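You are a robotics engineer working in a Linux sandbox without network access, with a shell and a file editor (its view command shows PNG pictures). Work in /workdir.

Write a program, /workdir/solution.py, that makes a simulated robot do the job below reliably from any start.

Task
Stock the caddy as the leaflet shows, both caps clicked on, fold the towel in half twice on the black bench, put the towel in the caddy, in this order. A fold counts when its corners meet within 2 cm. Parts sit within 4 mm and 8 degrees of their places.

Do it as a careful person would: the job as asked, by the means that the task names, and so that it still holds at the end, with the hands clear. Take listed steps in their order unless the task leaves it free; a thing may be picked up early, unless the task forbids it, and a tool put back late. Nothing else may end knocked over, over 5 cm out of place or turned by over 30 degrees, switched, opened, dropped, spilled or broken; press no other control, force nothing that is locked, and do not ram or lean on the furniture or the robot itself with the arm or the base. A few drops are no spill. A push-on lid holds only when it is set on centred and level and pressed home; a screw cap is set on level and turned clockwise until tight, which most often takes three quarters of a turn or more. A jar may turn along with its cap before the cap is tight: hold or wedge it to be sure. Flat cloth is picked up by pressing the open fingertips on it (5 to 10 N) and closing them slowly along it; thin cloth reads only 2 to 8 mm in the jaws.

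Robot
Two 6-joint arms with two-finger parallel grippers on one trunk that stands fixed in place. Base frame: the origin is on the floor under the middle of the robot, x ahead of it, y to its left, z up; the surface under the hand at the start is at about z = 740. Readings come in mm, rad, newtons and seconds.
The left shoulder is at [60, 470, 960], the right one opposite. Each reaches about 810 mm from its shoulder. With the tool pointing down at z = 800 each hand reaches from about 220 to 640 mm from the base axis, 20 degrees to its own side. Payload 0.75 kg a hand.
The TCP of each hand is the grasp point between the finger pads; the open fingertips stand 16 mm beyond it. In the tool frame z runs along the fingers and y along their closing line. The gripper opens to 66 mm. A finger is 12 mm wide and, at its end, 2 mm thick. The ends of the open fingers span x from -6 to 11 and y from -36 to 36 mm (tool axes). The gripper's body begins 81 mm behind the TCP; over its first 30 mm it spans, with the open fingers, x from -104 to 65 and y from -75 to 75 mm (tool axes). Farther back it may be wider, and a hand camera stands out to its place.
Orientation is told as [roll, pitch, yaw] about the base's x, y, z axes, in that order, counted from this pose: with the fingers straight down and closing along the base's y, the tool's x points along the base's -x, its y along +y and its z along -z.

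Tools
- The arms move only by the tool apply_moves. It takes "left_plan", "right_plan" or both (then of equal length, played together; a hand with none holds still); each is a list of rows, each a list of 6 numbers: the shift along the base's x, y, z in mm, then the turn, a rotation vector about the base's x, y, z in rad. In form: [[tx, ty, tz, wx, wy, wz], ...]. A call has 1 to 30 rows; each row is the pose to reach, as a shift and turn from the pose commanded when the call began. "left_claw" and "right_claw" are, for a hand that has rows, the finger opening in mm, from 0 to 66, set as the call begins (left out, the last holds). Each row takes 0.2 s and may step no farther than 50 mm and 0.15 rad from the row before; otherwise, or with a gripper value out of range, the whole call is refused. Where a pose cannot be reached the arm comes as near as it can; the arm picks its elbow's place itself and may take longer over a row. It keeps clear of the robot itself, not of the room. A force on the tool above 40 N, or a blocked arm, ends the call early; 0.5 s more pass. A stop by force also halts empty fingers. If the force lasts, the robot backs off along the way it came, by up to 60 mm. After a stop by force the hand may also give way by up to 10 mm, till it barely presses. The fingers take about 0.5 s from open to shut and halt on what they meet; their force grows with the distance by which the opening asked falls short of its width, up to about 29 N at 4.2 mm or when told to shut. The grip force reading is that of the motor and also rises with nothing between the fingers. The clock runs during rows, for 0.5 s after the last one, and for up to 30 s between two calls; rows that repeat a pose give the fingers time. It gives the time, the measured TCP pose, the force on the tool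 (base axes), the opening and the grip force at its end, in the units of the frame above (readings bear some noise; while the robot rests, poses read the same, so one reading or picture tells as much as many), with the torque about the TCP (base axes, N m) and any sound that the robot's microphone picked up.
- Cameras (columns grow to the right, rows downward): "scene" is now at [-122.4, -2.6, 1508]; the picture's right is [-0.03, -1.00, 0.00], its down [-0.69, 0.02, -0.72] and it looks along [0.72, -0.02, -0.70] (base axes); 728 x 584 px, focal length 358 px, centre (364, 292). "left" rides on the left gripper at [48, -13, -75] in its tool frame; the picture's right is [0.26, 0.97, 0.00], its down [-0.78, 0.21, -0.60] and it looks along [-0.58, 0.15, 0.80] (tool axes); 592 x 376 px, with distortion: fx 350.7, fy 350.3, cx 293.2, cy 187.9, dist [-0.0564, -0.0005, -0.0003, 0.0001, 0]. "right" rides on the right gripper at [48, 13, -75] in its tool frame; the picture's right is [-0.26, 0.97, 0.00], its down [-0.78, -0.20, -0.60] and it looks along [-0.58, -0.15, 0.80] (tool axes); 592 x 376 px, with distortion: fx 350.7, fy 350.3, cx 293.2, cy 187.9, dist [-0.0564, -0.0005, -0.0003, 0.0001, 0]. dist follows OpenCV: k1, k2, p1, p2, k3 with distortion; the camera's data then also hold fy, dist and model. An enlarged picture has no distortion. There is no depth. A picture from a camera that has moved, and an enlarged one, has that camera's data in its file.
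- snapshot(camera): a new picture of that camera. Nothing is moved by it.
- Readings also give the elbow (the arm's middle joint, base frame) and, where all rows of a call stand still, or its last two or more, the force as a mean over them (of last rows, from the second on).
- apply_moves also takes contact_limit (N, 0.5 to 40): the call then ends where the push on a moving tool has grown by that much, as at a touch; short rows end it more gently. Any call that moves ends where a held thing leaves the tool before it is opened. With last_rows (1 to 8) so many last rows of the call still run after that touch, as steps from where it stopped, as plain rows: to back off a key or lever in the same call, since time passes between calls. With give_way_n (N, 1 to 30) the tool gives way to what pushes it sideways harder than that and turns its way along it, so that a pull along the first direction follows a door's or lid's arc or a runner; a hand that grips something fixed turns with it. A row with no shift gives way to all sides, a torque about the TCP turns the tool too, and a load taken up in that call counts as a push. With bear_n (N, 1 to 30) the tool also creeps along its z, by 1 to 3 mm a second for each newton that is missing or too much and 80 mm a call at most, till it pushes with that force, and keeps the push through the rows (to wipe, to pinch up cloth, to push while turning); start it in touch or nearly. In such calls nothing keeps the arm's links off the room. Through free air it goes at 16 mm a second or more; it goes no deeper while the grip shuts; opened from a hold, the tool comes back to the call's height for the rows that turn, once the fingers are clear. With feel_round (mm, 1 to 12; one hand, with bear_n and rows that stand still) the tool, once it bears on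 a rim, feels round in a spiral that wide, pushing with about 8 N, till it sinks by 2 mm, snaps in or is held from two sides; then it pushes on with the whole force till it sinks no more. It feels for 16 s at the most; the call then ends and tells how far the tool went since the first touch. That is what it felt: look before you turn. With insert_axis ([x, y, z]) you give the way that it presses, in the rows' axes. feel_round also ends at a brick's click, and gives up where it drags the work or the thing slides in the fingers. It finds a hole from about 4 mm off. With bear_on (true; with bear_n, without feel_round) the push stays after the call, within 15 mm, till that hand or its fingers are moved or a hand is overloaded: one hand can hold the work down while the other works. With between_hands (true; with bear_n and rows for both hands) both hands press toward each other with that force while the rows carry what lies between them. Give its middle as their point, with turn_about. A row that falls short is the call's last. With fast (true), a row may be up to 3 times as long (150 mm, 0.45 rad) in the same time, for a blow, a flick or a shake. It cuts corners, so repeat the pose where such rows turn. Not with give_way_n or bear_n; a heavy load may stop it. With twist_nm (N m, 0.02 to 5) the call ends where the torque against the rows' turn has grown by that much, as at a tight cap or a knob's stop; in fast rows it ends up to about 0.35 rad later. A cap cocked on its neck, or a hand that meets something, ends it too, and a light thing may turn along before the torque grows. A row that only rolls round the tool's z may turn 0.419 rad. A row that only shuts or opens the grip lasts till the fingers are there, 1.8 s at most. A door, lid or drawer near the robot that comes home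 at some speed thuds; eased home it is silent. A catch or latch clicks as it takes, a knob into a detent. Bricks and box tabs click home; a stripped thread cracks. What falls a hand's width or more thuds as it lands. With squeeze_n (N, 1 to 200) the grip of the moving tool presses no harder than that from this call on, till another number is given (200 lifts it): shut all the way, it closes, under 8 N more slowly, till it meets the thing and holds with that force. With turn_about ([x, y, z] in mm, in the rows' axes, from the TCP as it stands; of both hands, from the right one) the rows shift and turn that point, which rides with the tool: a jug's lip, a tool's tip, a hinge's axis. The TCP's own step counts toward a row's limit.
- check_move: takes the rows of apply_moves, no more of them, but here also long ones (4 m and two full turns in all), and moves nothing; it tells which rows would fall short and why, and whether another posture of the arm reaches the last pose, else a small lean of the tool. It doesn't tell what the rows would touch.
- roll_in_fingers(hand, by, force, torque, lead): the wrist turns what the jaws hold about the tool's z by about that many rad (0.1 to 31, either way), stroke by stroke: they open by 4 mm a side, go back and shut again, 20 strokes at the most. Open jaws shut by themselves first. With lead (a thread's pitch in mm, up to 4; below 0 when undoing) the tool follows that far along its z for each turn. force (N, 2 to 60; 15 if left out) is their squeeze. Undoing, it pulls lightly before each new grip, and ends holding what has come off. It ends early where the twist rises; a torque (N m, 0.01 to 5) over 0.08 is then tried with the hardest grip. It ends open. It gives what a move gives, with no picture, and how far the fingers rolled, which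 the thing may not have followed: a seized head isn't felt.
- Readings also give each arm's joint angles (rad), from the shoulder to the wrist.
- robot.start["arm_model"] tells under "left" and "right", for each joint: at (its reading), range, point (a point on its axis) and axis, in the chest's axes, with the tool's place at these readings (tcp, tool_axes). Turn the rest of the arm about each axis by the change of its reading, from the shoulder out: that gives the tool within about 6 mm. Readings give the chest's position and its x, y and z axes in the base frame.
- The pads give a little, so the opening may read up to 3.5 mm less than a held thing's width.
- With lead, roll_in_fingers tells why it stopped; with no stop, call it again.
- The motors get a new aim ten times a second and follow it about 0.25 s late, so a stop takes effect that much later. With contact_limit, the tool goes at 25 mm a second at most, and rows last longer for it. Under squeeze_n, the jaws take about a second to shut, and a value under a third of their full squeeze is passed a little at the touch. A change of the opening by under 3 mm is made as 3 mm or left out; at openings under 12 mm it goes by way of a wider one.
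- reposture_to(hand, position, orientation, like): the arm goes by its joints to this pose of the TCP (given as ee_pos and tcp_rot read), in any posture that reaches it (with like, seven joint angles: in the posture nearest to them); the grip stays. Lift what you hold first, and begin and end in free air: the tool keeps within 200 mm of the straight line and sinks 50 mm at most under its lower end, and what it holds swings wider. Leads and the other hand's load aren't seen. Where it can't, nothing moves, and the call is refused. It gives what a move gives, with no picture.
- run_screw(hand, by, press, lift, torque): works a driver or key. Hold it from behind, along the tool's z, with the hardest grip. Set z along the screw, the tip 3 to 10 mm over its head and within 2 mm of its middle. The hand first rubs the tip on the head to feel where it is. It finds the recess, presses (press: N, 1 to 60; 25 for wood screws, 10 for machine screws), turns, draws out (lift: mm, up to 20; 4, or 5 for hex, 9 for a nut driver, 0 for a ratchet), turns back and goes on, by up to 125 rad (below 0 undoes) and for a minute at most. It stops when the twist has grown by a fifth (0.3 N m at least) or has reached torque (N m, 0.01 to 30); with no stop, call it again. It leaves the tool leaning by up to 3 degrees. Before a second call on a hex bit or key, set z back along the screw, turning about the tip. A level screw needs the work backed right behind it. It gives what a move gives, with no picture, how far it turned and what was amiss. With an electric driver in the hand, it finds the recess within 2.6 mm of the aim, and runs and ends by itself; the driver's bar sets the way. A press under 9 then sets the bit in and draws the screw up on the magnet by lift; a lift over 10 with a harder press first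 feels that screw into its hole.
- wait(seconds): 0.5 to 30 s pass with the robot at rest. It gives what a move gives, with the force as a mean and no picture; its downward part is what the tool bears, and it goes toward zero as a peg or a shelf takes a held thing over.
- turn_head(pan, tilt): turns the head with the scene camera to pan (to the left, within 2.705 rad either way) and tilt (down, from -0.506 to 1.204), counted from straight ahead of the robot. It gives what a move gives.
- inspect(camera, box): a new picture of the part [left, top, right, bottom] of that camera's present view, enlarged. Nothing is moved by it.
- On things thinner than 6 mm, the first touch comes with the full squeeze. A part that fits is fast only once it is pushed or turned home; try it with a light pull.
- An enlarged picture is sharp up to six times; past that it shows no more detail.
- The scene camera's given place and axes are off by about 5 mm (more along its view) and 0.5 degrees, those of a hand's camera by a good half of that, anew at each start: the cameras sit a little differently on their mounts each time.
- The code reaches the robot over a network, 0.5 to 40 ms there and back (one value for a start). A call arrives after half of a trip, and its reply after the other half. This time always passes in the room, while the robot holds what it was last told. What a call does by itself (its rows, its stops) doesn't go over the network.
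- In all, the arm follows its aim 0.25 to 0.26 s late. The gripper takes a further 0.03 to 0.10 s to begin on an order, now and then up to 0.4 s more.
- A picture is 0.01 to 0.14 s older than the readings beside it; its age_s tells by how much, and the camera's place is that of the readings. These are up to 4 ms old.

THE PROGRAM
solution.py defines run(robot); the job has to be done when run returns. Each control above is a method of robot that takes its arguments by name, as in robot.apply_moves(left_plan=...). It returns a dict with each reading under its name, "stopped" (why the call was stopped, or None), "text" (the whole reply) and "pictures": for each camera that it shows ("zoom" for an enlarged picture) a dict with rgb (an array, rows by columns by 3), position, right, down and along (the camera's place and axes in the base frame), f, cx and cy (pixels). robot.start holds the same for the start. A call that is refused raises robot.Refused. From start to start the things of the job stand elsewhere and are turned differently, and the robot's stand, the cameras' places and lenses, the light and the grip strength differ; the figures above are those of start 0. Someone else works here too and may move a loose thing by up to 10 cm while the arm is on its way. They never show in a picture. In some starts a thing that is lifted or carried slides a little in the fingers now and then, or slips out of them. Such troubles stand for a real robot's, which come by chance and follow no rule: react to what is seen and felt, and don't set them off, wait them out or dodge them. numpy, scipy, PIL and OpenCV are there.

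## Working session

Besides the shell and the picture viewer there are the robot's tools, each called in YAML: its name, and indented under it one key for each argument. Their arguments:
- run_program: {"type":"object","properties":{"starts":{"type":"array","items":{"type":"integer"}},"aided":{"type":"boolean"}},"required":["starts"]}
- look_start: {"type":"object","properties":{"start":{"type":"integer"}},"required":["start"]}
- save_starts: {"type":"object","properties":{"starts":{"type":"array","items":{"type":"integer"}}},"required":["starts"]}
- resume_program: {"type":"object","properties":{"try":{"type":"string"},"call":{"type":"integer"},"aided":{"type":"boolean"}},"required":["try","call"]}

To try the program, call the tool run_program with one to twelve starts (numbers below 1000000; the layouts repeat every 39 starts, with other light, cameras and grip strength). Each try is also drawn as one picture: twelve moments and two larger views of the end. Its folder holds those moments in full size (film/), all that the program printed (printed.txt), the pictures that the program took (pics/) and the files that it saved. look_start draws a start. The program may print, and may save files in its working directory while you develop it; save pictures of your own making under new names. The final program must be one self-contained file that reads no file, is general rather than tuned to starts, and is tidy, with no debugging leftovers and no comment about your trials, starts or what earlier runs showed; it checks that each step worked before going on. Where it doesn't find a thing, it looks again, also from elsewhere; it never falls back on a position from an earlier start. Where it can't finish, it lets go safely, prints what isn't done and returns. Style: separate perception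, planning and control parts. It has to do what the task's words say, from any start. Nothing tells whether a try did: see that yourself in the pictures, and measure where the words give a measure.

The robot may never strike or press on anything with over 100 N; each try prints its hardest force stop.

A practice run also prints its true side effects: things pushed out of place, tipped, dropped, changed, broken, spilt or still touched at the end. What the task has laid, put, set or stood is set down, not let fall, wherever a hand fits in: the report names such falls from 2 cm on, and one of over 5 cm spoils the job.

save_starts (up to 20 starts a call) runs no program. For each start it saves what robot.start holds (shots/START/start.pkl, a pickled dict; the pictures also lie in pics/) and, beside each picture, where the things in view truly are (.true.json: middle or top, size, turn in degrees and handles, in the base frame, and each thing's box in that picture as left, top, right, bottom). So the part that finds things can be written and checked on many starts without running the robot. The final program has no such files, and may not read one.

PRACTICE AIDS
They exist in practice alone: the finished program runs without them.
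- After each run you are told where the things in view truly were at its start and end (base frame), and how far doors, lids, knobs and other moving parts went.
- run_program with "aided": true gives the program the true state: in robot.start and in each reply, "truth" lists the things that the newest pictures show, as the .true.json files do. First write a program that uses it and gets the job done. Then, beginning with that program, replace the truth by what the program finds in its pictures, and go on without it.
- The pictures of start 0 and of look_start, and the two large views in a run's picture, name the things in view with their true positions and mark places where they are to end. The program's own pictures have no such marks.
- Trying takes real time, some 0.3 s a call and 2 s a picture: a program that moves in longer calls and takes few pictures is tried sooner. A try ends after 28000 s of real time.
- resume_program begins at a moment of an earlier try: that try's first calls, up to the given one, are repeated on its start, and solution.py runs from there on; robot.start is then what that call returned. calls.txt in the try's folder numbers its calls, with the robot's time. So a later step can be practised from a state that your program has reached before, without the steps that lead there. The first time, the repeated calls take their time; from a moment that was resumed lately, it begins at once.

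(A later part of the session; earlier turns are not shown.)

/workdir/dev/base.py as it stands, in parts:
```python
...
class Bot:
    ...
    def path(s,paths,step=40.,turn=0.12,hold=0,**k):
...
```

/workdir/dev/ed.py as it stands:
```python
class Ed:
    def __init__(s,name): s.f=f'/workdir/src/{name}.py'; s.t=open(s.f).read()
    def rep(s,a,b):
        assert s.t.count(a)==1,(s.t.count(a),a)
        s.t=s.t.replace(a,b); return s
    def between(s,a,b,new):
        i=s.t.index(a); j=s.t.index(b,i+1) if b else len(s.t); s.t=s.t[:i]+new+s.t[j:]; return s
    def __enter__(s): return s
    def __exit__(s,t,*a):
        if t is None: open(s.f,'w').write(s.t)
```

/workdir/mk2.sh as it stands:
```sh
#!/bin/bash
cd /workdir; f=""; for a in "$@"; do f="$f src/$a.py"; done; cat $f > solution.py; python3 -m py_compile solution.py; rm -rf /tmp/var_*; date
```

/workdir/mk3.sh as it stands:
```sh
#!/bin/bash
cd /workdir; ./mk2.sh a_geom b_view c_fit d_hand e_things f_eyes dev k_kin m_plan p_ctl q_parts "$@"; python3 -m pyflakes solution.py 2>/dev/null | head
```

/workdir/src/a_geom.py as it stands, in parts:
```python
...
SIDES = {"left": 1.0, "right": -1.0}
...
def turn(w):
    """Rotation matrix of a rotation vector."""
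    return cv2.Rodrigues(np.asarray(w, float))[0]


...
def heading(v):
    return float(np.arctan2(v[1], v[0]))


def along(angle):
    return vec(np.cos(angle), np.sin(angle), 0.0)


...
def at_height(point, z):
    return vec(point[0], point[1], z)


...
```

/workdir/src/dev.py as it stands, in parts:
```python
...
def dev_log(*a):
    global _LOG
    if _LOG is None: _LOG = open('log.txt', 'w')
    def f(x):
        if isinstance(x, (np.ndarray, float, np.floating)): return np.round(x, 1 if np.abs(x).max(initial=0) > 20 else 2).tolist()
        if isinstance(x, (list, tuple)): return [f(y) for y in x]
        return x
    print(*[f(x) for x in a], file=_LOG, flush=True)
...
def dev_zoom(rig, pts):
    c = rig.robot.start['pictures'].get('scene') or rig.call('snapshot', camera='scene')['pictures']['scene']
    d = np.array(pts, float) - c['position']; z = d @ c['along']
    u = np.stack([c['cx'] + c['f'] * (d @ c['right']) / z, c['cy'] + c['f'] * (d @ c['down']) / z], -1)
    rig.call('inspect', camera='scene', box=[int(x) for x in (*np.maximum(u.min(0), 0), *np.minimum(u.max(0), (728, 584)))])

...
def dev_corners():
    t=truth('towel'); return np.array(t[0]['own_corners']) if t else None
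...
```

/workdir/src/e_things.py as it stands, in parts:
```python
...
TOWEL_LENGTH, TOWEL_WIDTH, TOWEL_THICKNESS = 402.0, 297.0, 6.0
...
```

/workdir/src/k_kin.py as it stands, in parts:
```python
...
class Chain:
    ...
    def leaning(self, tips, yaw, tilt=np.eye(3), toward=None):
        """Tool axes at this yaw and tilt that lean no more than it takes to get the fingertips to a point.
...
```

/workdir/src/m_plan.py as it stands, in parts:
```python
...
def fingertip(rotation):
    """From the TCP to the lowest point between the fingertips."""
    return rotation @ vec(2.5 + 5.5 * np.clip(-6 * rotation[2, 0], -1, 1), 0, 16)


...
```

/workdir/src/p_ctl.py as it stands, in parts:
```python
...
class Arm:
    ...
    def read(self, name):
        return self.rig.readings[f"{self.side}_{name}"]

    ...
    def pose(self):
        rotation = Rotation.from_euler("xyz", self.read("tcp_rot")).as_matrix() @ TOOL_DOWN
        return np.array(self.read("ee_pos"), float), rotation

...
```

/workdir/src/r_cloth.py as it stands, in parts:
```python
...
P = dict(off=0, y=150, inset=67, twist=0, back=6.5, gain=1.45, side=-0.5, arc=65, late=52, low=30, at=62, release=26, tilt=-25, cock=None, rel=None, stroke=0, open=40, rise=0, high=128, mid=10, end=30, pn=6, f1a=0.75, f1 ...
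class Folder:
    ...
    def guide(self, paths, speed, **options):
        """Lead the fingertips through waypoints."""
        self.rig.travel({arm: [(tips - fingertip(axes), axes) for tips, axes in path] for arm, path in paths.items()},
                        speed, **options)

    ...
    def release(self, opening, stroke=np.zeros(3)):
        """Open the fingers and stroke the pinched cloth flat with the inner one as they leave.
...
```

View /workdir/tmp/m.png

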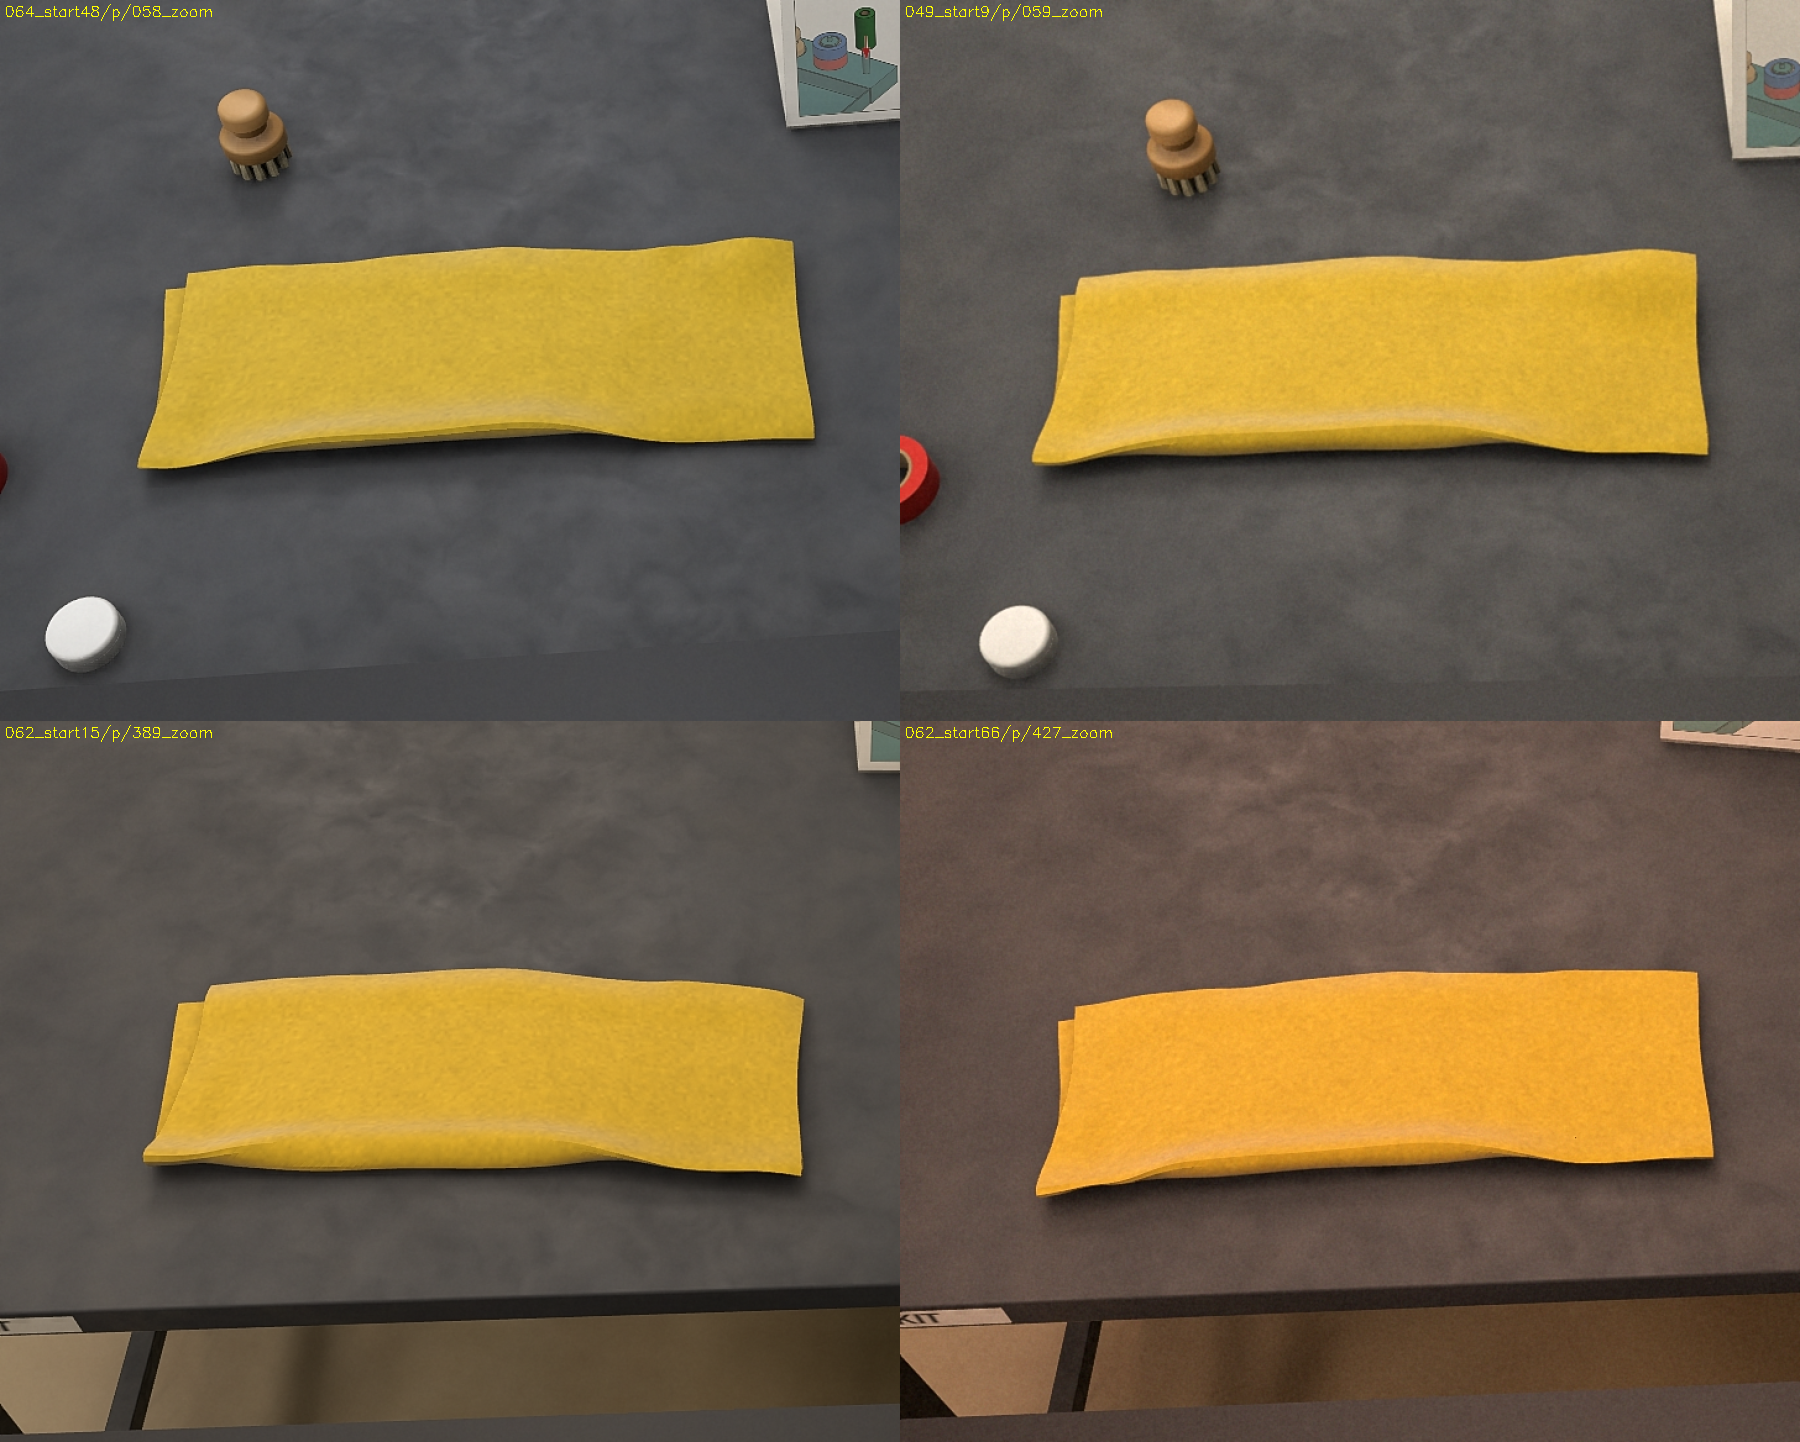

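```bash
cd /workdir && grep -B42 -m1 "RES F1" runs/062_start15/log.txt | cut -c1-200 | grep -v "^settled\|repos"; grep -h "RES op" runs/062*/log.txt | awk 'NF==4'; python3 - <<'E'
import glob,re,ast,numpy as np
for n in ('062','063','064'):
  for r in sorted(glob.glob(f'/workdir/runs/{n}_*')):
    L=open(r+'/log.txt').read().split('\n')
    g=lambda p:[l for l in L if l.startswith(p)]
    print(r[-11:],g('RES sh')[0][7:],'|',[l for l in g('RES op') if len(l.split())==4][0][7:],'|',[l for l in g('pressed') if l.count('[')==2][0][8:],g('RES F1')[0][6:])
E
```

```text
scene caddy [470.8, -368.8, 740.1] yaw 0.5 tilt 0.3 q 0.79 0.93 679 true [460.0, -375.0, 744.0] -90.0
survey cap [722.7, -839.4, 740.0] 0.37
seated cap [-0.05, -0.05, 0.36] 0.28 1.0 0.94
RES stocked 366 408 315
track [470.8, -368.9, 740.1] yaw 0.5 tilt 0.3 q 0.89 1.0 666 true [460.0, -375.0, 744.0] -90.0
towel [475.8, -32.6, 746.0] 407.1 313.2 0.99 corners [313.0, 163.6] [331.7, -231.2] [627.3, -226.3] [610.1, 171.1] true [[306.0, 159.0, 743.0], [321.0, -236.0, 743.0], [618.0, -236.0, 743.0], [603.0, 
 # 360 372.2 apply L [303.1, 113.8, 775.3] F [-0.1, -0.7, 2.0] op 39.6 R [316.1, -197.6, 778.8] F [1.2, 0.4, 3.8] op 39.6 {'left_claw': 40.0, 'right_claw': 40.0} 
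 # 361 373.1 apply L [303.5, 116.6, 775.1] F [4.2, -6.6, -3.6] op 39.6  
 # 362 373.8 apply L [303.5, 117.3, 775.1] F [4.9, -7.6, -4.4] op 39.6  
edge left [302.5, 118.8, 746.0] d 1.18
edge right [316.4, -201.1, 746.0] d -0.56
RES sh -1.2 0.6
 # 365 376.4 apply L [450.4, 133.7, 771.5] F [-5.4, 4.6, 2.2] op 53.6 R [468.4, -220.6, 774.1] F [-4.1, -2.2, 1.8] op 53.6 {'left_claw': 54.0, 'right_claw': 54.0} 
 # 366 377.1 apply L [450.0, 132.6, 771.3] F [3.6, -2.0, -3.5] op 53.6 R [469.1, -218.3, 774.8] F [-8.0, -4.9, 2.1] op 53.6  
 # 367 377.9 apply L [450.6, 130.9, 774.7] F [7.3, -6.1, -5.3] op 53.6  
edge left [450.3, 150.3, 746.0] d -0.12
edge right [469.4, -237.0, 746.0] d 1.37
 # 370 378.7 apply L [450.0, 131.8, 774.3] F [1.9, -1.5, -1.6] op 53.6 R [469.2, -217.9, 772.2] F [0.5, -0.4, 2.2] op 53.6  
 # 371 379.6 apply L [449.1, 133.3, 760.3] F [-6.5, 4.1, 4.6] op 53.6 R [468.5, -218.2, 762.6] F [-0.9, -0.4, 3.9] op 53.6  
 # 372 381.2 apply L [449.5, 133.2, 759.9] F [-3.6, 2.9, 6.8] op 53.6 R [469.5, -217.6, 758.9] F [-2.5, -1.7, 8.4] op 53.4 {'bear_n': 3.5, 'insert_axis': [0.0, 0.0, -1.0]} 
pressed [-1.24, 1.4, -3.1] [0.1, 0.89, -4.1]
 # 373 386.7 apply L [452.9, 133.0, 758.8] F [-2.0, 2.2, 7.4] op 5.8 R [470.9, -218.2, 758.4] F [0.8, 0.3, 6.9] op 5.1 {'squeeze_n': 6, 'bear_n': 3.5, 'insert_axis': [0.0, 0.0, -1.0], 'left_claw': 0.0
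 # 374 387.6 apply L [452.9, 133.0, 758.8] F [-2.3, 1.2, 7.5] op 5.8 R [470.9, -218.2, 758.4] F [-0.5, -0.4, 7.2] op 4.1 {'left_claw': 0.0, 'right_claw': 0.0, 'squeeze_n': 200, 'bear_n': 3.5, 'insert_
 # 375 388.8 apply L [448.2, 135.0, 775.1] F [1.1, -0.8, -4.2] op 5.5 R [466.0, -218.6, 777.5] F [1.6, 0.2, -5.3] op 3.9  
RES op 5.5 3.9
 # 378 394.2 apply L [506.0, 317.1, 903.9] F [7.9, -5.8, -2.5] op 5.3 R [498.5, -25.9, 902.0] F [-7.1, -9.3, 1.3] op 3.9  
 # 379 397.8 apply L [353.7, 318.8, 759.2] F [2.1, -0.7, 2.5] op 5.5 R [348.9, -29.3, 760.0] F [2.1, 2.0, 3.3] op 3.9  
 # 380 398.7 apply L [352.8, 319.4, 758.7] F [0.5, 0.4, 1.5] op 24.6 {'left_claw': 24.0} 
 # 381 400.5 apply L [319.2, 367.6, 783.5] F [0.2, -2.6, -7.9] op 24.6  
 # 382 401.9 apply L [317.4, 368.0, 817.6] F [0.8, -1.5, -6.1] op 60.5 {'left_claw': 60.0} 
 # 383 403.0 apply R [349.4, -29.9, 760.3] F [1.7, 3.4, 6.9] op 23.0 {'right_claw': 24.0} 
 # 384 404.7 apply R [314.7, -78.9, 784.5] F [2.9, 8.1, -4.8] op 24.2  
 # 385 406.1 apply R [313.8, -80.2, 817.6] F [0.1, 4.3, -5.2] op 60.0 {'right_claw': 60.0} 
 # 386 411.4 apply L [339.8, 479.1, 1030.5] F [-5.5, -0.8, -3.1] op 60.5  
 # 387 416.7 apply R [340.2, -480.3, 1030.6] F [-6.0, 0.9, -3.1] op 60.0  
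towel [455.6, 147.2, 752.0] 415.6 153.7 0.48 corners [388.1, 344.2] [372.6, -54.2] [502.6, -60.2] [509.8, 351.5] true [[509.0, 349.0, 743.0], [497.0, -51.0, 743.0], [499.0, -69.0, 743.0], [524.0, 331.
RES is 416 154
RES F1 [15.0, -18.0] [2.0, -18.0]
RES op 5.5 3.9
RES op 4.5 4.5
RES op 3.9 3.9
RES op 3.5 5.0
RES op 4.2 4.2
RES op 3.8 4.2
RES op 4.1 4.6
RES op 4.4 4.2
RES op 3.8 6.2
RES op 4.2 3.8
RES op 4.0 5.0
RES op 3.7 4.1
062_start15 -1.2 0.6 | 5.5 3.9 | [-1.24, 1.4, -3.1] [0.1, 0.89, -4.1]  [15.0, -18.0] [2.0, -18.0]
062_start26 1.4 -0.2 | 4.5 4.5 | [1.5, -0.4, -0.7] [1.08, 0.62, -2.5]  [8.0, -15.0] [7.0, -12.0]
/062_start3 1.4 0.8 | 3.9 3.9 | [-0.47, 0.1, -3.6] [2.87, 1.22, -3.1]  [8.0, -10.0] [5.0, -10.0]
062_start30 2.1 0.6 | 3.5 5.0 | [-0.75, -0.72, -1.7] [0.05, 0.22, -3.6]  [7.0, -10.0] [0.0, -10.0]
062_start33 0.1 0.1 | 4.2 4.2 | [-1.33, 0.2, -1.7] [0.15, 0.27, -3.5]  [8.0, -14.0] [3.0, -11.0]
062_start36 -0.4 -0.0 | 3.8 4.2 | [-0.08, -0.25, -1.4] [2.47, 2.37, -2.7]  [11.0, -14.0] [5.0, -12.0]
62_start506 -1.0 -0.5 | 4.1 4.6 | [1.94, -2.99, -2.5] [0.02, 0.91, -2.5]  [7.0, -14.0] [6.0, -13.0]
62_start524 0.3 1.8 | 4.4 4.2 | [-2.22, 0.7, -3.3] [1.03, 0.38, -3.9]  [7.0, -12.0] [2.0, -11.0]
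62_start533 0.2 -2.2 | 3.8 6.2 | [-0.07, 1.13, -0.9] [2.14, 0.75, -2.4]  [5.0, -14.0] [5.0, -12.0]
62_start537 2.0 1.5 | 4.2 3.8 | [-1.34, 0.76, -1.8] [0.86, 1.76, -3.6]  [7.0, -14.0] [-1.0, -14.0]
62_start563 -0.1 -0.8 | 4.0 5.0 | [1.61, -1.01, -3.6] [-0.67, -0.58, -3.8]  [8.0, -7.0] [5.0, -5.0]
062_start66 1.6 -2.5 | 3.7 4.1 | [-0.9, -2.23, -2.9] [2.73, 1.08, -4.5]  [7.0, -11.0] [4.0, -10.0]
/063_start1 -3.6 -3.5 | 6.3 3.9 | [-1.06, -1.75, -3.4] [1.52, 1.11, -3.1]  [7.0, -26.0] [-3.0, -22.0]
063_start15 -3.2 0.4 | 4.4 4.4 | [0.89, -0.35, -3.5] [0.25, 0.59, -4.3]  [10.0, -11.0] [3.0, -9.0]
063_start23 0.8 3.2 | 6.6 5.6 | [1.93, -1.58, -0.7] [3.65, 0.12, -3.0]  [11.0, -12.0] [2.0, -12.0]
063_start27 -1.2 1.8 | 4.2 6.3 | [0.8, -2.38, -2.9] [2.67, 0.75, -4.2]  [3.0, -19.0] [3.0, -17.0]
063_start37 -3.2 -6.2 | 4.4 4.4 | [1.57, 0.82, -4.0] [1.32, 0.66, -3.1]  [9.0, -22.0] [2.0, -22.0]
063_start40 -2.9 -2.7 | 4.2 4.3 | [1.68, -2.42, -3.0] [0.93, 1.28, -3.4]  [6.0, -1.0] [5.0, -1.0]
063_start48 -0.3 3.5 | 6.1 6.1 | [0.99, 0.27, -3.6] [-0.25, 0.96, -3.6]  [12.0, -7.0] [2.0, -7.0]
063_start54 -4.0 -2.2 | 4.0 4.0 | [2.64, -1.62, -3.5] [1.4, 1.13, -4.1]  [6.0, -1.0] [-1.0, 1.0]
063_start62 3.3 0.1 | 4.6 4.6 | [1.3, 0.6, -1.1] [-0.28, -0.93, -3.3]  [5.0, -15.0] [0.0, -13.0]
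063_start66 -2.9 -2.6 | 5.8 4.2 | [0.3, -0.65, -3.0] [0.47, 0.04, -4.3]  [6.0, -16.0] [2.0, -16.0]
063_start76 2.7 3.9 | 4.3 4.3 | [-0.11, -1.86, -3.7] [1.14, 1.61, -2.7]  [11.0, -2.0] [3.0, -2.0]
/063_start9 -2.5 -1.3 | 4.6 4.6 | [2.27, -1.8, -3.6] [2.72, 4.06, -4.2]  [10.0, -2.0] [3.0, -4.0]
/064_start1 -3.4 -3.6 | 3.9 5.7 | [0.42, -1.69, -3.2] [1.62, 0.33, -3.4]  [10.0, -11.0] [3.0, -8.0]
064_start15 -3.4 0.7 | 6.2 3.9 | [0.67, 0.98, -3.5] [2.41, 2.24, -4.1]  [3.0, -11.0] [4.0, -13.0]
064_start23 2.0 2.4 | 5.9 4.2 | [-0.83, -1.02, -1.2] [0.9, -0.65, -3.2]  [9.0, -13.0] [1.0, -11.0]
064_start27 -0.7 1.6 | 3.8 3.8 | [3.27, -1.66, -2.9] [-0.08, 0.47, -4.3]  [8.0, -12.0] [6.0, -11.0]
064_start37 -2.9 -6.3 | 4.2 4.0 | [1.85, -1.73, -3.7] [1.03, 1.95, -3.1]  [6.0, -14.0] [3.0, -13.0]
064_start40 -2.9 -2.5 | 3.5 4.3 | [2.02, -1.93, -3.5] [1.7, 1.7, -3.1]  [9.0, -14.0] [5.0, -12.0]
064_start48 -0.2 3.8 | 4.2 4.0 | [0.86, -1.31, -3.6] [0.97, 1.32, -4.1]  [8.0, -14.0] [26.0, -31.0]
064_start54 -4.2 -2.1 | 4.0 4.0 | [1.12, -1.88, -3.8] [0.06, -0.02, -4.0]  [7.0, -14.0] [6.0, -12.0]
064_start62 2.9 0.2 | 4.2 4.2 | [1.22, 0.99, -1.3] [4.22, 1.0, -3.2]  [8.0, -13.0] [1.0, -11.0]
064_start66 -2.8 -2.7 | 3.9 4.1 | [2.62, -0.27, -3.1] [-1.21, -0.0, -4.6]  [10.0, -11.0] [6.0, -9.0]
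064_start76 2.4 3.4 | 4.6 4.1 | [1.57, -1.5, -4.1] [1.35, -0.59, -3.0]  [7.0, -11.0] [7.0, -13.0]
/064_start9 -3.0 -1.4 | 4.2 4.6 | [0.9, 1.11, -3.9] [1.91, 2.32, -4.0]  [8.0, -12.0] [0.0, -10.0]
```

```bash
cd /workdir && python3 - <<'E'
import sys; sys.path.insert(0,'dev')
from ed import Ed
with Ed('r_cloth') as e:
    e.rep("""        for arm, (tips, axes) in spots.items():
            side = SIDES[arm.side]
            end = at_height""","""        if P.get("probe"): return dev_f1(self, spots, crest, inward)  # dev
        for arm, (tips, axes) in spots.items():
            side = SIDES[arm.side]
            end = at_height""")
E
cat > src/x_f1.py <<'E'
PROFS={'cur':[(155*(1-s),145*(1-s)**1.25) for s in np.linspace(0,1,12)],
 'steep':[(110*(1-s),145*(1-s)**1.25) for s in np.linspace(0,1,12)],
 'shal':[(205,145),(180,134),(155,122),(130,108)]+[(155*(1-s),145*(1-s)**1.25) for s in np.linspace(0.28,1,9)],
 'shal2':[(190,125),(160,116),(130,104)]+[(155*(1-s),145*(1-s)**1.25) for s in np.linspace(0.3,1,9)]}
def dev_f1(self,spots,crest,inward):
    rig=self.rig
    def look(tag):
        c=np.mean([a.pose()[0] for a in spots],0)
        dev_zoom(rig,[[300,420,740],[300,-120,740],[640,420,960],[640,-120,960]]); C=dev_corners()
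        if C is None: return
        T={a.side:a.pose()[0]+fingertip(a.pose()[1])-(a.offset(c)-c) for a in spots}
        dev_log('F1P',tag,rig.calls,'h',round(T['left'][2]-740),'bot',(C[0]-T['left'])[:2].round(),round(C[0][2]-740),(C[1]-T['right'])[:2].round(),round(C[1][2]-740),'off',(C[3]-C[0])[:2].round(),(C[2]-C[1])[:2].round())
    first=True
    for name in P['probe']:
        paths={}
        for arm,(tips,axes) in spots.items():
            side=SIDES[arm.side]; end=at_height(arm.offset(crest+[0,side*(TOWEL_LENGTH/2-17),0]),crest[2])
            if not first: tips=end+[60,0,0]
            paths[arm]=[(at_height(tips,900),arm.chain.leaning(at_height(tips,900),heading(inward[arm])))]
            for x,z in PROFS[name]:
                t=end+[x,0,z]; paths[arm].append((t,arm.chain.leaning(t,-side*np.pi/2,turn([0,-np.interp(x,[0,77,155],[0.7,0.85,0.75]),0]))))
        self.guide({a:p[:2] for a,p in paths.items()},120)
        if first:
            look(name+' top')
            for i in (2,3,4,5):
                self.guide({a:p[i:i+1] for a,p in paths.items()},80); look(name+f' {i}')
            self.guide({a:p[6:] for a,p in paths.items()},80)
        else: self.guide({a:p[2:] for a,p in paths.items()},80)
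        look(name+' END'); first=False
    self.release(24,-22*along(0))
E
cat > src/x_v.py <<'E'
B={"n":1}
VARS=[{**B,"probe":p} for p in (['cur','steep','cur','shal','steep','cur'],['shal','steep','cur','shal2','steep','cur'],['steep','shal2','cur','shal','steep','cur'])]
E
./mk3.sh r_cloth x_v s_job x_f1 x_k; rm -rf /tmp/var_k
```

```text
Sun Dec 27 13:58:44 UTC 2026
```

run_program:
  starts: [9,48,87,1,27,23]
  aided: true

```text
start 9: the program ran to its end; ended at 141 s after 84 calls; force stops 0; side effects: none; picture: runs/065_start9/film.png
truly, at the start (base frame, mm): round brush middle [609.0, 299.0, 768.0], turned 67.0 degrees; red tape roll middle [354.0, 438.0, 749.0], turned -143.0 degrees; blue tape roll middle [387.0, 243.0, 749.0], turned 163.0 degrees; waste bag roll middle [280.0, 439.0, 770.0], turned -11.0 degrees; peg cap middle [248.0, 339.0, 748.0], turned 49.0 degrees; peg cap middle [434.0, 389.0, 748.0], turned -149.0 degrees; towel middle [452.0, -9.0, 743.0], its own corners [[294.0, 196.0, 743.0], [305.0, -206.0, 743.0], [602.0, -208.0, 743.0], [591.0, 194.0, 743.0]], 100% lying open; black bench top [514.0, -30.0, 740.0], turned 0.0 degrees; caddy top [360.0, -375.0, 744.0], turned -90.0 degrees; caddy middle [398.0, -375.0, 790.0], turned -90.0 degrees
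truly, at the end (base frame, mm): round brush middle [609.0, 299.0, 768.0], turned 67.0 degrees; red tape roll middle [354.0, 438.0, 749.0], turned -143.0 degrees; blue tape roll middle [345.0, 516.0, 749.0], turned 163.0 degrees; waste bag roll middle [280.0, 439.0, 770.0], turned -11.0 degrees; peg cap middle [248.0, 339.0, 748.0], turned 49.0 degrees; peg cap middle [407.0, 515.0, 748.0], turned -149.0 degrees; towel middle [443.0, 154.0, 747.0], its own corners [[500.0, 363.0, 743.0], [475.0, -25.0, 743.0], [508.0, -40.0, 743.0], [513.0, 353.0, 746.0]], 54% lying open; black bench top [514.0, -30.0, 740.0], turned 0.0 degrees; caddy top [360.0, -375.0, 744.0], turned -90.0 degrees; caddy middle [398.0, -375.0, 790.0], turned -90.0 degrees

start 48: the program ran to its end; ended at 138 s after 84 calls; force stops 0; side effects: none; picture: runs/065_start48/film.png
truly, at the start (base frame, mm): round brush middle [609.0, 299.0, 768.0], turned 67.0 degrees; red tape roll middle [354.0, 438.0, 749.0], turned -143.0 degrees; blue tape roll middle [387.0, 243.0, 749.0], turned 163.0 degrees; waste bag roll middle [280.0, 439.0, 770.0], turned -11.0 degrees; peg cap middle [248.0, 339.0, 748.0], turned 49.0 degrees; peg cap middle [434.0, 389.0, 748.0], turned -149.0 degrees; towel middle [452.0, -9.0, 743.0], its own corners [[294.0, 196.0, 743.0], [305.0, -206.0, 743.0], [602.0, -208.0, 743.0], [591.0, 194.0, 743.0]], 100% lying open; black bench top [514.0, -30.0, 740.0], turned 0.0 degrees; caddy top [360.0, -375.0, 744.0], turned -90.0 degrees; caddy middle [398.0, -375.0, 790.0], turned -90.0 degrees; leaflet middle [714.0, -281.0, 873.0], turned -88.0 degrees
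truly, at the end (base frame, mm): round brush middle [609.0, 299.0, 768.0], turned 67.0 degrees; red tape roll middle [354.0, 438.0, 749.0], turned -143.0 degrees; blue tape roll middle [344.0, 515.0, 749.0], turned 163.0 degrees; waste bag roll middle [280.0, 439.0, 770.0], turned -11.0 degrees; peg cap middle [248.0, 339.0, 748.0], turned 49.0 degrees; peg cap middle [405.0, 515.0, 748.0], turned -149.0 degrees; towel middle [427.0, 134.0, 747.0], its own corners [[491.0, 343.0, 743.0], [456.0, -38.0, 743.0], [494.0, -59.0, 743.0], [499.0, 331.0, 749.0]], 53% lying open; black bench top [514.0, -30.0, 740.0], turned 0.0 degrees; caddy top [360.0, -375.0, 744.0], turned -90.0 degrees; caddy middle [398.0, -375.0, 790.0], turned -90.0 degrees

start 87: the program ran to its end; ended at 140 s after 85 calls; force stops 0; side effects: none; picture: runs/065_start87/film.png
truly, at the start (base frame, mm): round brush middle [609.0, 299.0, 768.0], turned 67.0 degrees; red tape roll middle [354.0, 438.0, 749.0], turned -143.0 degrees; blue tape roll middle [387.0, 243.0, 749.0], turned 163.0 degrees; waste bag roll middle [280.0, 439.0, 770.0], turned -11.0 degrees; peg cap middle [248.0, 339.0, 748.0], turned 49.0 degrees; peg cap middle [434.0, 389.0, 748.0], turned -149.0 degrees; towel middle [452.0, -9.0, 743.0], its own corners [[294.0, 196.0, 743.0], [305.0, -206.0, 743.0], [602.0, -208.0, 743.0], [591.0, 194.0, 743.0]], 100% lying open; black bench top [514.0, -30.0, 740.0], turned 0.0 degrees; caddy top [360.0, -375.0, 744.0], turned -90.0 degrees; caddy middle [398.0, -375.0, 790.0], turned -90.0 degrees
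truly, at the end (base frame, mm): round brush middle [609.0, 299.0, 768.0], turned 67.0 degrees; red tape roll middle [354.0, 438.0, 749.0], turned -143.0 degrees; blue tape roll middle [344.0, 517.0, 749.0], turned 163.0 degrees; waste bag roll middle [280.0, 439.0, 770.0], turned -11.0 degrees; peg cap middle [248.0, 339.0, 748.0], turned 49.0 degrees; peg cap middle [405.0, 514.0, 748.0], turned -150.0 degrees; towel middle [440.0, 156.0, 747.0], its own corners [[496.0, 363.0, 743.0], [474.0, -28.0, 743.0], [508.0, -39.0, 744.0], [506.0, 353.0, 748.0]], 53% lying open; black bench top [514.0, -30.0, 740.0], turned 0.0 degrees; caddy top [360.0, -375.0, 744.0], turned -90.0 degrees; caddy middle [398.0, -375.0, 790.0], turned -90.0 degrees

start 1: the program ran to its end; ended at 151 s after 89 calls; force stops 0; side effects: none; picture: runs/065_start1/film.png
truly, at the start (base frame, mm): round brush middle [244.0, 275.0, 768.0], turned 168.0 degrees; red tape roll middle [540.0, 407.0, 749.0], turned -113.0 degrees; blue tape roll middle [335.0, 242.0, 749.0], turned -109.0 degrees; waste bag roll middle [310.0, 405.0, 770.0], turned 28.0 degrees; peg cap middle [614.0, 235.0, 748.0], turned -56.0 degrees; peg cap middle [620.0, 350.0, 748.0], turned 21.0 degrees; towel middle [419.0, -24.0, 743.0], its own corners [[274.0, 190.0, 743.0], [261.0, -212.0, 743.0], [557.0, -231.0, 743.0], [571.0, 170.0, 743.0]], 100% lying open; black bench top [514.0, -30.0, 740.0], turned 0.0 degrees; caddy top [360.0, -375.0, 744.0], turned -90.0 degrees; caddy middle [398.0, -375.0, 790.0], turned -90.0 degrees
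truly, at the end (base frame, mm): round brush middle [244.0, 275.0, 768.0], turned 168.0 degrees; red tape roll middle [409.0, 514.0, 749.0], turned -114.0 degrees; blue tape roll middle [464.0, 517.0, 749.0], turned -109.0 degrees; waste bag roll middle [228.0, 406.0, 770.0], turned 28.0 degrees; peg cap middle [614.0, 235.0, 748.0], turned -56.0 degrees; peg cap middle [620.0, 350.0, 748.0], turned 21.0 degrees; towel middle [448.0, 151.0, 746.0], its own corners [[512.0, 361.0, 743.0], [513.0, -42.0, 743.0], [515.0, -51.0, 748.0], [515.0, 351.0, 749.0]], 53% lying open; black bench top [514.0, -30.0, 740.0], turned 0.0 degrees; caddy top [360.0, -375.0, 744.0], turned -90.0 degrees; caddy middle [398.0, -375.0, 790.0], turned -90.0 degrees; leaflet middle [713.0, -358.0, 873.0], turned -93.0 degrees

start 27: the program ran to its end; ended at 141 s after 82 calls; force stops 0; side effects: none; picture: runs/065_start27/film.png
truly, at the start (base frame, mm): round brush middle [417.0, 453.0, 768.0], turned -120.0 degrees; red tape roll middle [681.0, 152.0, 749.0], turned -125.0 degrees; blue tape roll middle [342.0, 334.0, 749.0], turned 35.0 degrees; waste bag roll middle [481.0, 223.0, 770.0], turned -109.0 degrees; peg cap middle [618.0, 357.0, 748.0], turned 127.0 degrees; peg cap middle [593.0, 235.0, 748.0], turned -39.0 degrees; towel middle [470.0, -26.0, 743.0], its own corners [[329.0, 191.0, 743.0], [309.0, -211.0, 743.0], [605.0, -236.0, 743.0], [625.0, 166.0, 743.0]], 100% lying open; black bench top [614.0, -30.0, 740.0], turned 0.0 degrees; caddy top [460.0, -375.0, 744.0], turned -90.0 degrees
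truly, at the end (base frame, mm): round brush middle [416.0, 439.0, 768.0], turned -116.0 degrees; red tape roll middle [681.0, 152.0, 749.0], turned -125.0 degrees; blue tape roll middle [405.0, 514.0, 749.0], turned 34.0 degrees; waste bag roll middle [344.0, 515.0, 770.0], turned -110.0 degrees; peg cap middle [618.0, 357.0, 748.0], turned 127.0 degrees; peg cap middle [593.0, 235.0, 748.0], turned -39.0 degrees; towel middle [432.0, 156.0, 747.0], its own corners [[487.0, 367.0, 743.0], [467.0, -20.0, 743.0], [499.0, -41.0, 748.0], [493.0, 353.0, 749.0]], 52% lying open; black bench top [614.0, -30.0, 740.0], turned 0.0 degrees; caddy top [460.0, -375.0, 744.0], turned -90.0 degrees; caddy middle [498.0, -375.0, 790.0], turned -90.0 degrees

start 23: the program ran to its end; ended at 169 s after 96 calls; force stops 0; side effects: none; picture: runs/065_start23/film.png
truly, at the start (base frame, mm): round brush middle [291.0, 258.0, 768.0], turned -108.0 degrees; red tape roll middle [744.0, 230.0, 749.0], turned -55.0 degrees; blue tape roll middle [450.0, 245.0, 749.0], turned 56.0 degrees; waste bag roll middle [440.0, 438.0, 770.0], turned -33.0 degrees; peg cap middle [629.0, 247.0, 748.0], turned -99.0 degrees; peg cap middle [562.0, 209.0, 748.0], turned -4.0 degrees; towel middle [432.0, -39.0, 743.0], its own corners [[295.0, 180.0, 743.0], [267.0, -221.0, 743.0], [563.0, -251.0, 743.0], [590.0, 150.0, 743.0]], 100% lying open; black bench top [564.0, -30.0, 740.0], turned 0.0 degrees; caddy top [410.0, -375.0, 744.0], turned -90.0 degrees; caddy middle [448.0, -375.0, 790.0], turned -90.0 degrees
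truly, at the end (base frame, mm): round brush middle [347.0, 520.0, 768.0], turned -107.0 degrees; red tape roll middle [744.0, 230.0, 749.0], turned -55.0 degrees; blue tape roll middle [527.0, 515.0, 749.0], turned 37.0 degrees; waste bag roll middle [440.0, 438.0, 770.0], turned -33.0 degrees; peg cap middle [629.0, 247.0, 748.0], turned -99.0 degrees; peg cap middle [470.0, 515.0, 748.0], turned -6.0 degrees; towel middle [433.0, 154.0, 747.0], its own corners [[486.0, 364.0, 743.0], [462.0, -24.0, 743.0], [495.0, -42.0, 743.0], [491.0, 351.0, 749.0]], 52% lying open; black bench top [564.0, -30.0, 740.0], turned 0.0 degrees; caddy top [410.0, -375.0, 744.0], turned -90.0 degrees; caddy middle [448.0, -375.0, 790.0], turned -90.0 degrees
```

```bash
cd /workdir && for r in runs/065_*; do echo $r; grep -h "F1P\|FAIL\|RES F1" $r/log.txt | sed 's/\.0\b//g; s/, /,/g; s/F1P//'; done
```

```text
runs/065_start1
 cur top 54 h 153 bot [10,32] 25 [6,-6] 15 off [8,-14] [7,-12]
 cur 2 56 h 135 bot [13,31] 8 [16,-5] 3 off [13,-15] [14,-13]
 cur 3 58 h 119 bot [24,32] 3 [34,-5] 3 off [9,-13] [1,-13]
 cur 4 60 h 103 bot [38,30] 3 [48,-6] 3 off [8,-14] [0,-13]
 cur 5 62 h 89 bot [52,30] 3 [63,-6] 3 off [7,-14] [-1,-12]
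 cur END 64 h 9 bot [131,29] 3 [138,-8] 3 off [9,-13] [-1,-12]
 steep END 67 h 9 bot [106,30] 3 [107,-9] 3 off [7,-13] [-2,-11]
 cur END 70 h 10 bot [132,28] 3 [137,-10] 3 off [12,-11] [4,-9]
 shal END 73 h 8 bot [136,28] 3 [141,-11] 3 off [9,-11] [0,-10]
 steep END 76 h 8 bot [108,29] 3 [107,-9] 3 off [5,-10] [5,-8]
 cur END 79 h 8 bot [140,30] 3 [138,-10] 3 off [3,-10] [3,-9]
RES F1 [3,-10] [2,-9]
runs/065_start23
 steep top 61 h 156 bot [-14,25] 29 [-11,-4] 19 off [12,-11] [37,-12]
 steep 2 63 h 137 bot [-7,28] 9 [-1,-4] 5 off [21,-10] [34,-13]
 steep 3 65 h 120 bot [17,30] 3 [27,-8] 3 off [9,-11] [11,-10]
 steep 4 67 h 105 bot [28,30] 3 [37,-8] 3 off [8,-11] [9,-10]
 steep 5 69 h 89 bot [38,30] 3 [48,-7] 3 off [8,-11] [9,-10]
 steep END 71 h 12 bot [100,31] 3 [114,-7] 3 off [9,-11] [3,-11]
 shal2 END 74 h 13 bot [95,33] 3 [117,-5] 3 off [13,-13] [0,-10]
 cur END 77 h 13 bot [100,34] 3 [93,6] 3 off [8,-12] [21,-18]
 shal END 80 h 13 bot [101,32] 3 [117,-2] 3 off [8,-12] [-1,-13]
 steep END 83 h 14 bot [105,31] 3 [81,1] 3 off [6,-13] [34,-15]
 cur END 86 h 14 bot [105,33] 3 [83,9] 3 off [5,-13] [31,-20]
RES F1 [5,-13] [33,-18]
runs/065_start27
 steep top 47 h 154 bot [-6,27] 26 [-5,-3] 13 off [16,-8] [48,-9]
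 steep 2 49 h 136 bot [-3,27] 7 [9,-3] 4 off [27,-7] [32,-11]
 steep 3 51 h 120 bot [21,32] 3 [27,-5] 3 off [8,-10] [16,-10]
 steep 4 53 h 104 bot [31,30] 3 [37,-5] 3 off [8,-11] [17,-9]
 steep 5 55 h 89 bot [41,32] 3 [47,-4] 3 off [8,-11] [18,-9]
 steep END 57 h 10 bot [110,31] 3 [99,-6] 3 off [8,-10] [22,-10]
 shal2 END 60 h 10 bot [112,33] 3 [90,15] 3 off [6,-12] [31,-29]
 cur END 63 h 9 bot [110,34] 3 [89,12] 3 off [8,-13] [32,-25]
 shal END 66 h 9 bot [110,33] 3 [122,0] 3 off [8,-13] [-1,-16]
 steep END 69 h 10 bot [79,30] 3 [87,2] 3 off [39,-14] [31,-18]
 cur END 72 h 10 bot [114,34] 3 [89,11] 3 off [6,-13] [32,-22]
RES F1 [6,-14] [32,-21]
runs/065_start48
 shal top 49 h 153 bot [-6,19] 25 [-12,-20] 10 off [12,-12] [8,-9]
 shal 2 51 h 142 bot [-9,18] 14 [6,-19] 3 off [9,-14] [6,-10]
 shal 3 53 h 131 bot [4,18] 4 [32,-19] 3 off [8,-11] [7,-11]
 shal 4 55 h 116 bot [30,17] 3 [52,-22] 3 off [10,-11] [6,-10]
 shal 5 57 h 103 bot [48,15] 3 [65,-23] 3 off [8,-11] [4,-11]
 shal END 59 h 10 bot [114,13] 3 [119,-28] 3 off [10,-11] [3,-11]
 steep END 62 h 10 bot [92,9] 3 [51,-23] 3 off [16,-13] [25,-10]
 cur END 65 h 9 bot [114,14] 3 [87,-14] 3 off [11,-11] [32,-19]
 shal2 END 68 h 9 bot [117,16] 3 [91,-12] 3 off [8,-13] [31,-20]
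 steep END 71 h 9 bot [84,12] 3 [86,-21] 3 off [39,-13] [34,-16]
 cur END 74 h 9 bot [118,15] 3 [79,-7] 3 off [7,-12] [37,-24]
RES F1 [8,-12] [38,-21]
runs/065_start87
 cur top 50 h 155 bot [3,36] 26 [-4,-5] 8 off [14,-13] [11,-6]
 cur 2 52 h 137 bot [2,33] 8 [9,-5] 3 off [14,-15] [21,-4]
 cur 3 54 h 120 bot [3,31] 3 [21,-6] 3 off [29,-12] [24,-6]
 cur 4 56 h 105 bot [31,34] 3 [36,-5] 3 off [14,-14] [24,-7]
 cur 5 58 h 89 bot [47,33] 3 [41,-2] 3 off [16,-12] [41,-7]
 cur END 60 h 9 bot [120,32] 3 [100,-4] 3 off [13,-12] [32,-11]
 steep END 63 h 9 bot [123,28] 3 [82,-10] 3 off [11,-8] [19,-8]
 cur END 66 h 10 bot [123,32] 3 [96,-4] 3 off [11,-9] [34,-10]
 shal END 69 h 10 bot [122,34] 3 [133,-11] 3 off [12,-10] [-1,-10]
 steep END 72 h 10 bot [89,30] 3 [81,-10] 3 off [40,-10] [21,-9]
 cur END 75 h 10 bot [124,34] 3 [96,-4] 3 off [10,-10] [33,-12]
RES F1 [10,-10] [34,-11]
runs/065_start9
 shal top 49 h 152 bot [9,38] 22 [2,-2] 12 off [5,-11] [15,-9]
 shal 2 51 h 144 bot [9,39] 15 [27,-1] 3 off [7,-13] [8,-8]
 shal 3 53 h 130 bot [13,37] 3 [46,-3] 3 off [11,-11] [6,-8]
 shal 4 55 h 115 bot [41,37] 3 [66,-5] 3 off [10,-11] [6,-8]
 shal 5 57 h 104 bot [61,37] 3 [73,-6] 3 off [8,-11] [6,-8]
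 shal END 59 h 9 bot [127,34] 3 [132,-10] 3 off [7,-12] [1,-9]
 steep END 62 h 9 bot [93,32] 3 [96,-6] 3 off [42,-13] [36,-11]
 cur END 65 h 9 bot [127,35] 3 [99,2] 3 off [11,-10] [33,-15]
 shal2 END 68 h 10 bot [127,38] 3 [107,11] 3 off [12,-11] [25,-29]
 steep END 71 h 10 bot [93,35] 3 [97,-2] 3 off [42,-12] [35,-14]
 cur END 74 h 10 bot [126,37] 3 [100,3] 3 off [13,-11] [32,-15]
RES F1 [13,-10] [33,-15]
```

```bash
cd /workdir; python3 - <<'E'
s=open('src/x_f1.py').read()
a=s.index('PROFS'); b=s.index('def dev_f1')
s="""TAIL=[(155*(1-s),145*(1-s)**1.25) for s in np.linspace(0.28,1,9)]
PROFS={'s205':[(205,145),(180,134),(155,122),(130,108)]+TAIL,
 's180':[(180,145),(163,134),(146,122),(128,108)]+TAIL,
 's230':[(230,147),(197,135),(165,122),(133,108)]+TAIL,
 'lin':[(215*(1-s),147*(1-s)**0.9) for s in np.linspace(0,1,13)],
 'steep':[(110*(1-s),145*(1-s)**1.25) for s in np.linspace(0,1,12)]}
"""+s[b:]
s=s.replace("""            look(name+' top')
            for i in (2,3,4,5):
                self.guide({a:p[i:i+1] for a,p in paths.items()},80); look(name+f' {i}')
            self.guide({a:p[6:] for a,p in paths.items()},80)
        else: self.guide""","""            pass
        self.guide""")
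open('src/x_f1.py','w').write(s)
E
cat > src/x_v.py <<'E'
B={"n":1}
VARS=[{**B,"probe":p} for p in (['s205','s180','s230','lin','s205','s180','s230','lin'],['s230','lin','s205','s180','s230','lin','s180','s205'],['lin','s230','s180','s205','lin','s180','s205','s230'])]
E
./mk3.sh r_cloth x_v s_job x_f1 x_k; rm -rf /tmp/var_k
```

```text
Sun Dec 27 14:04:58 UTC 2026
```

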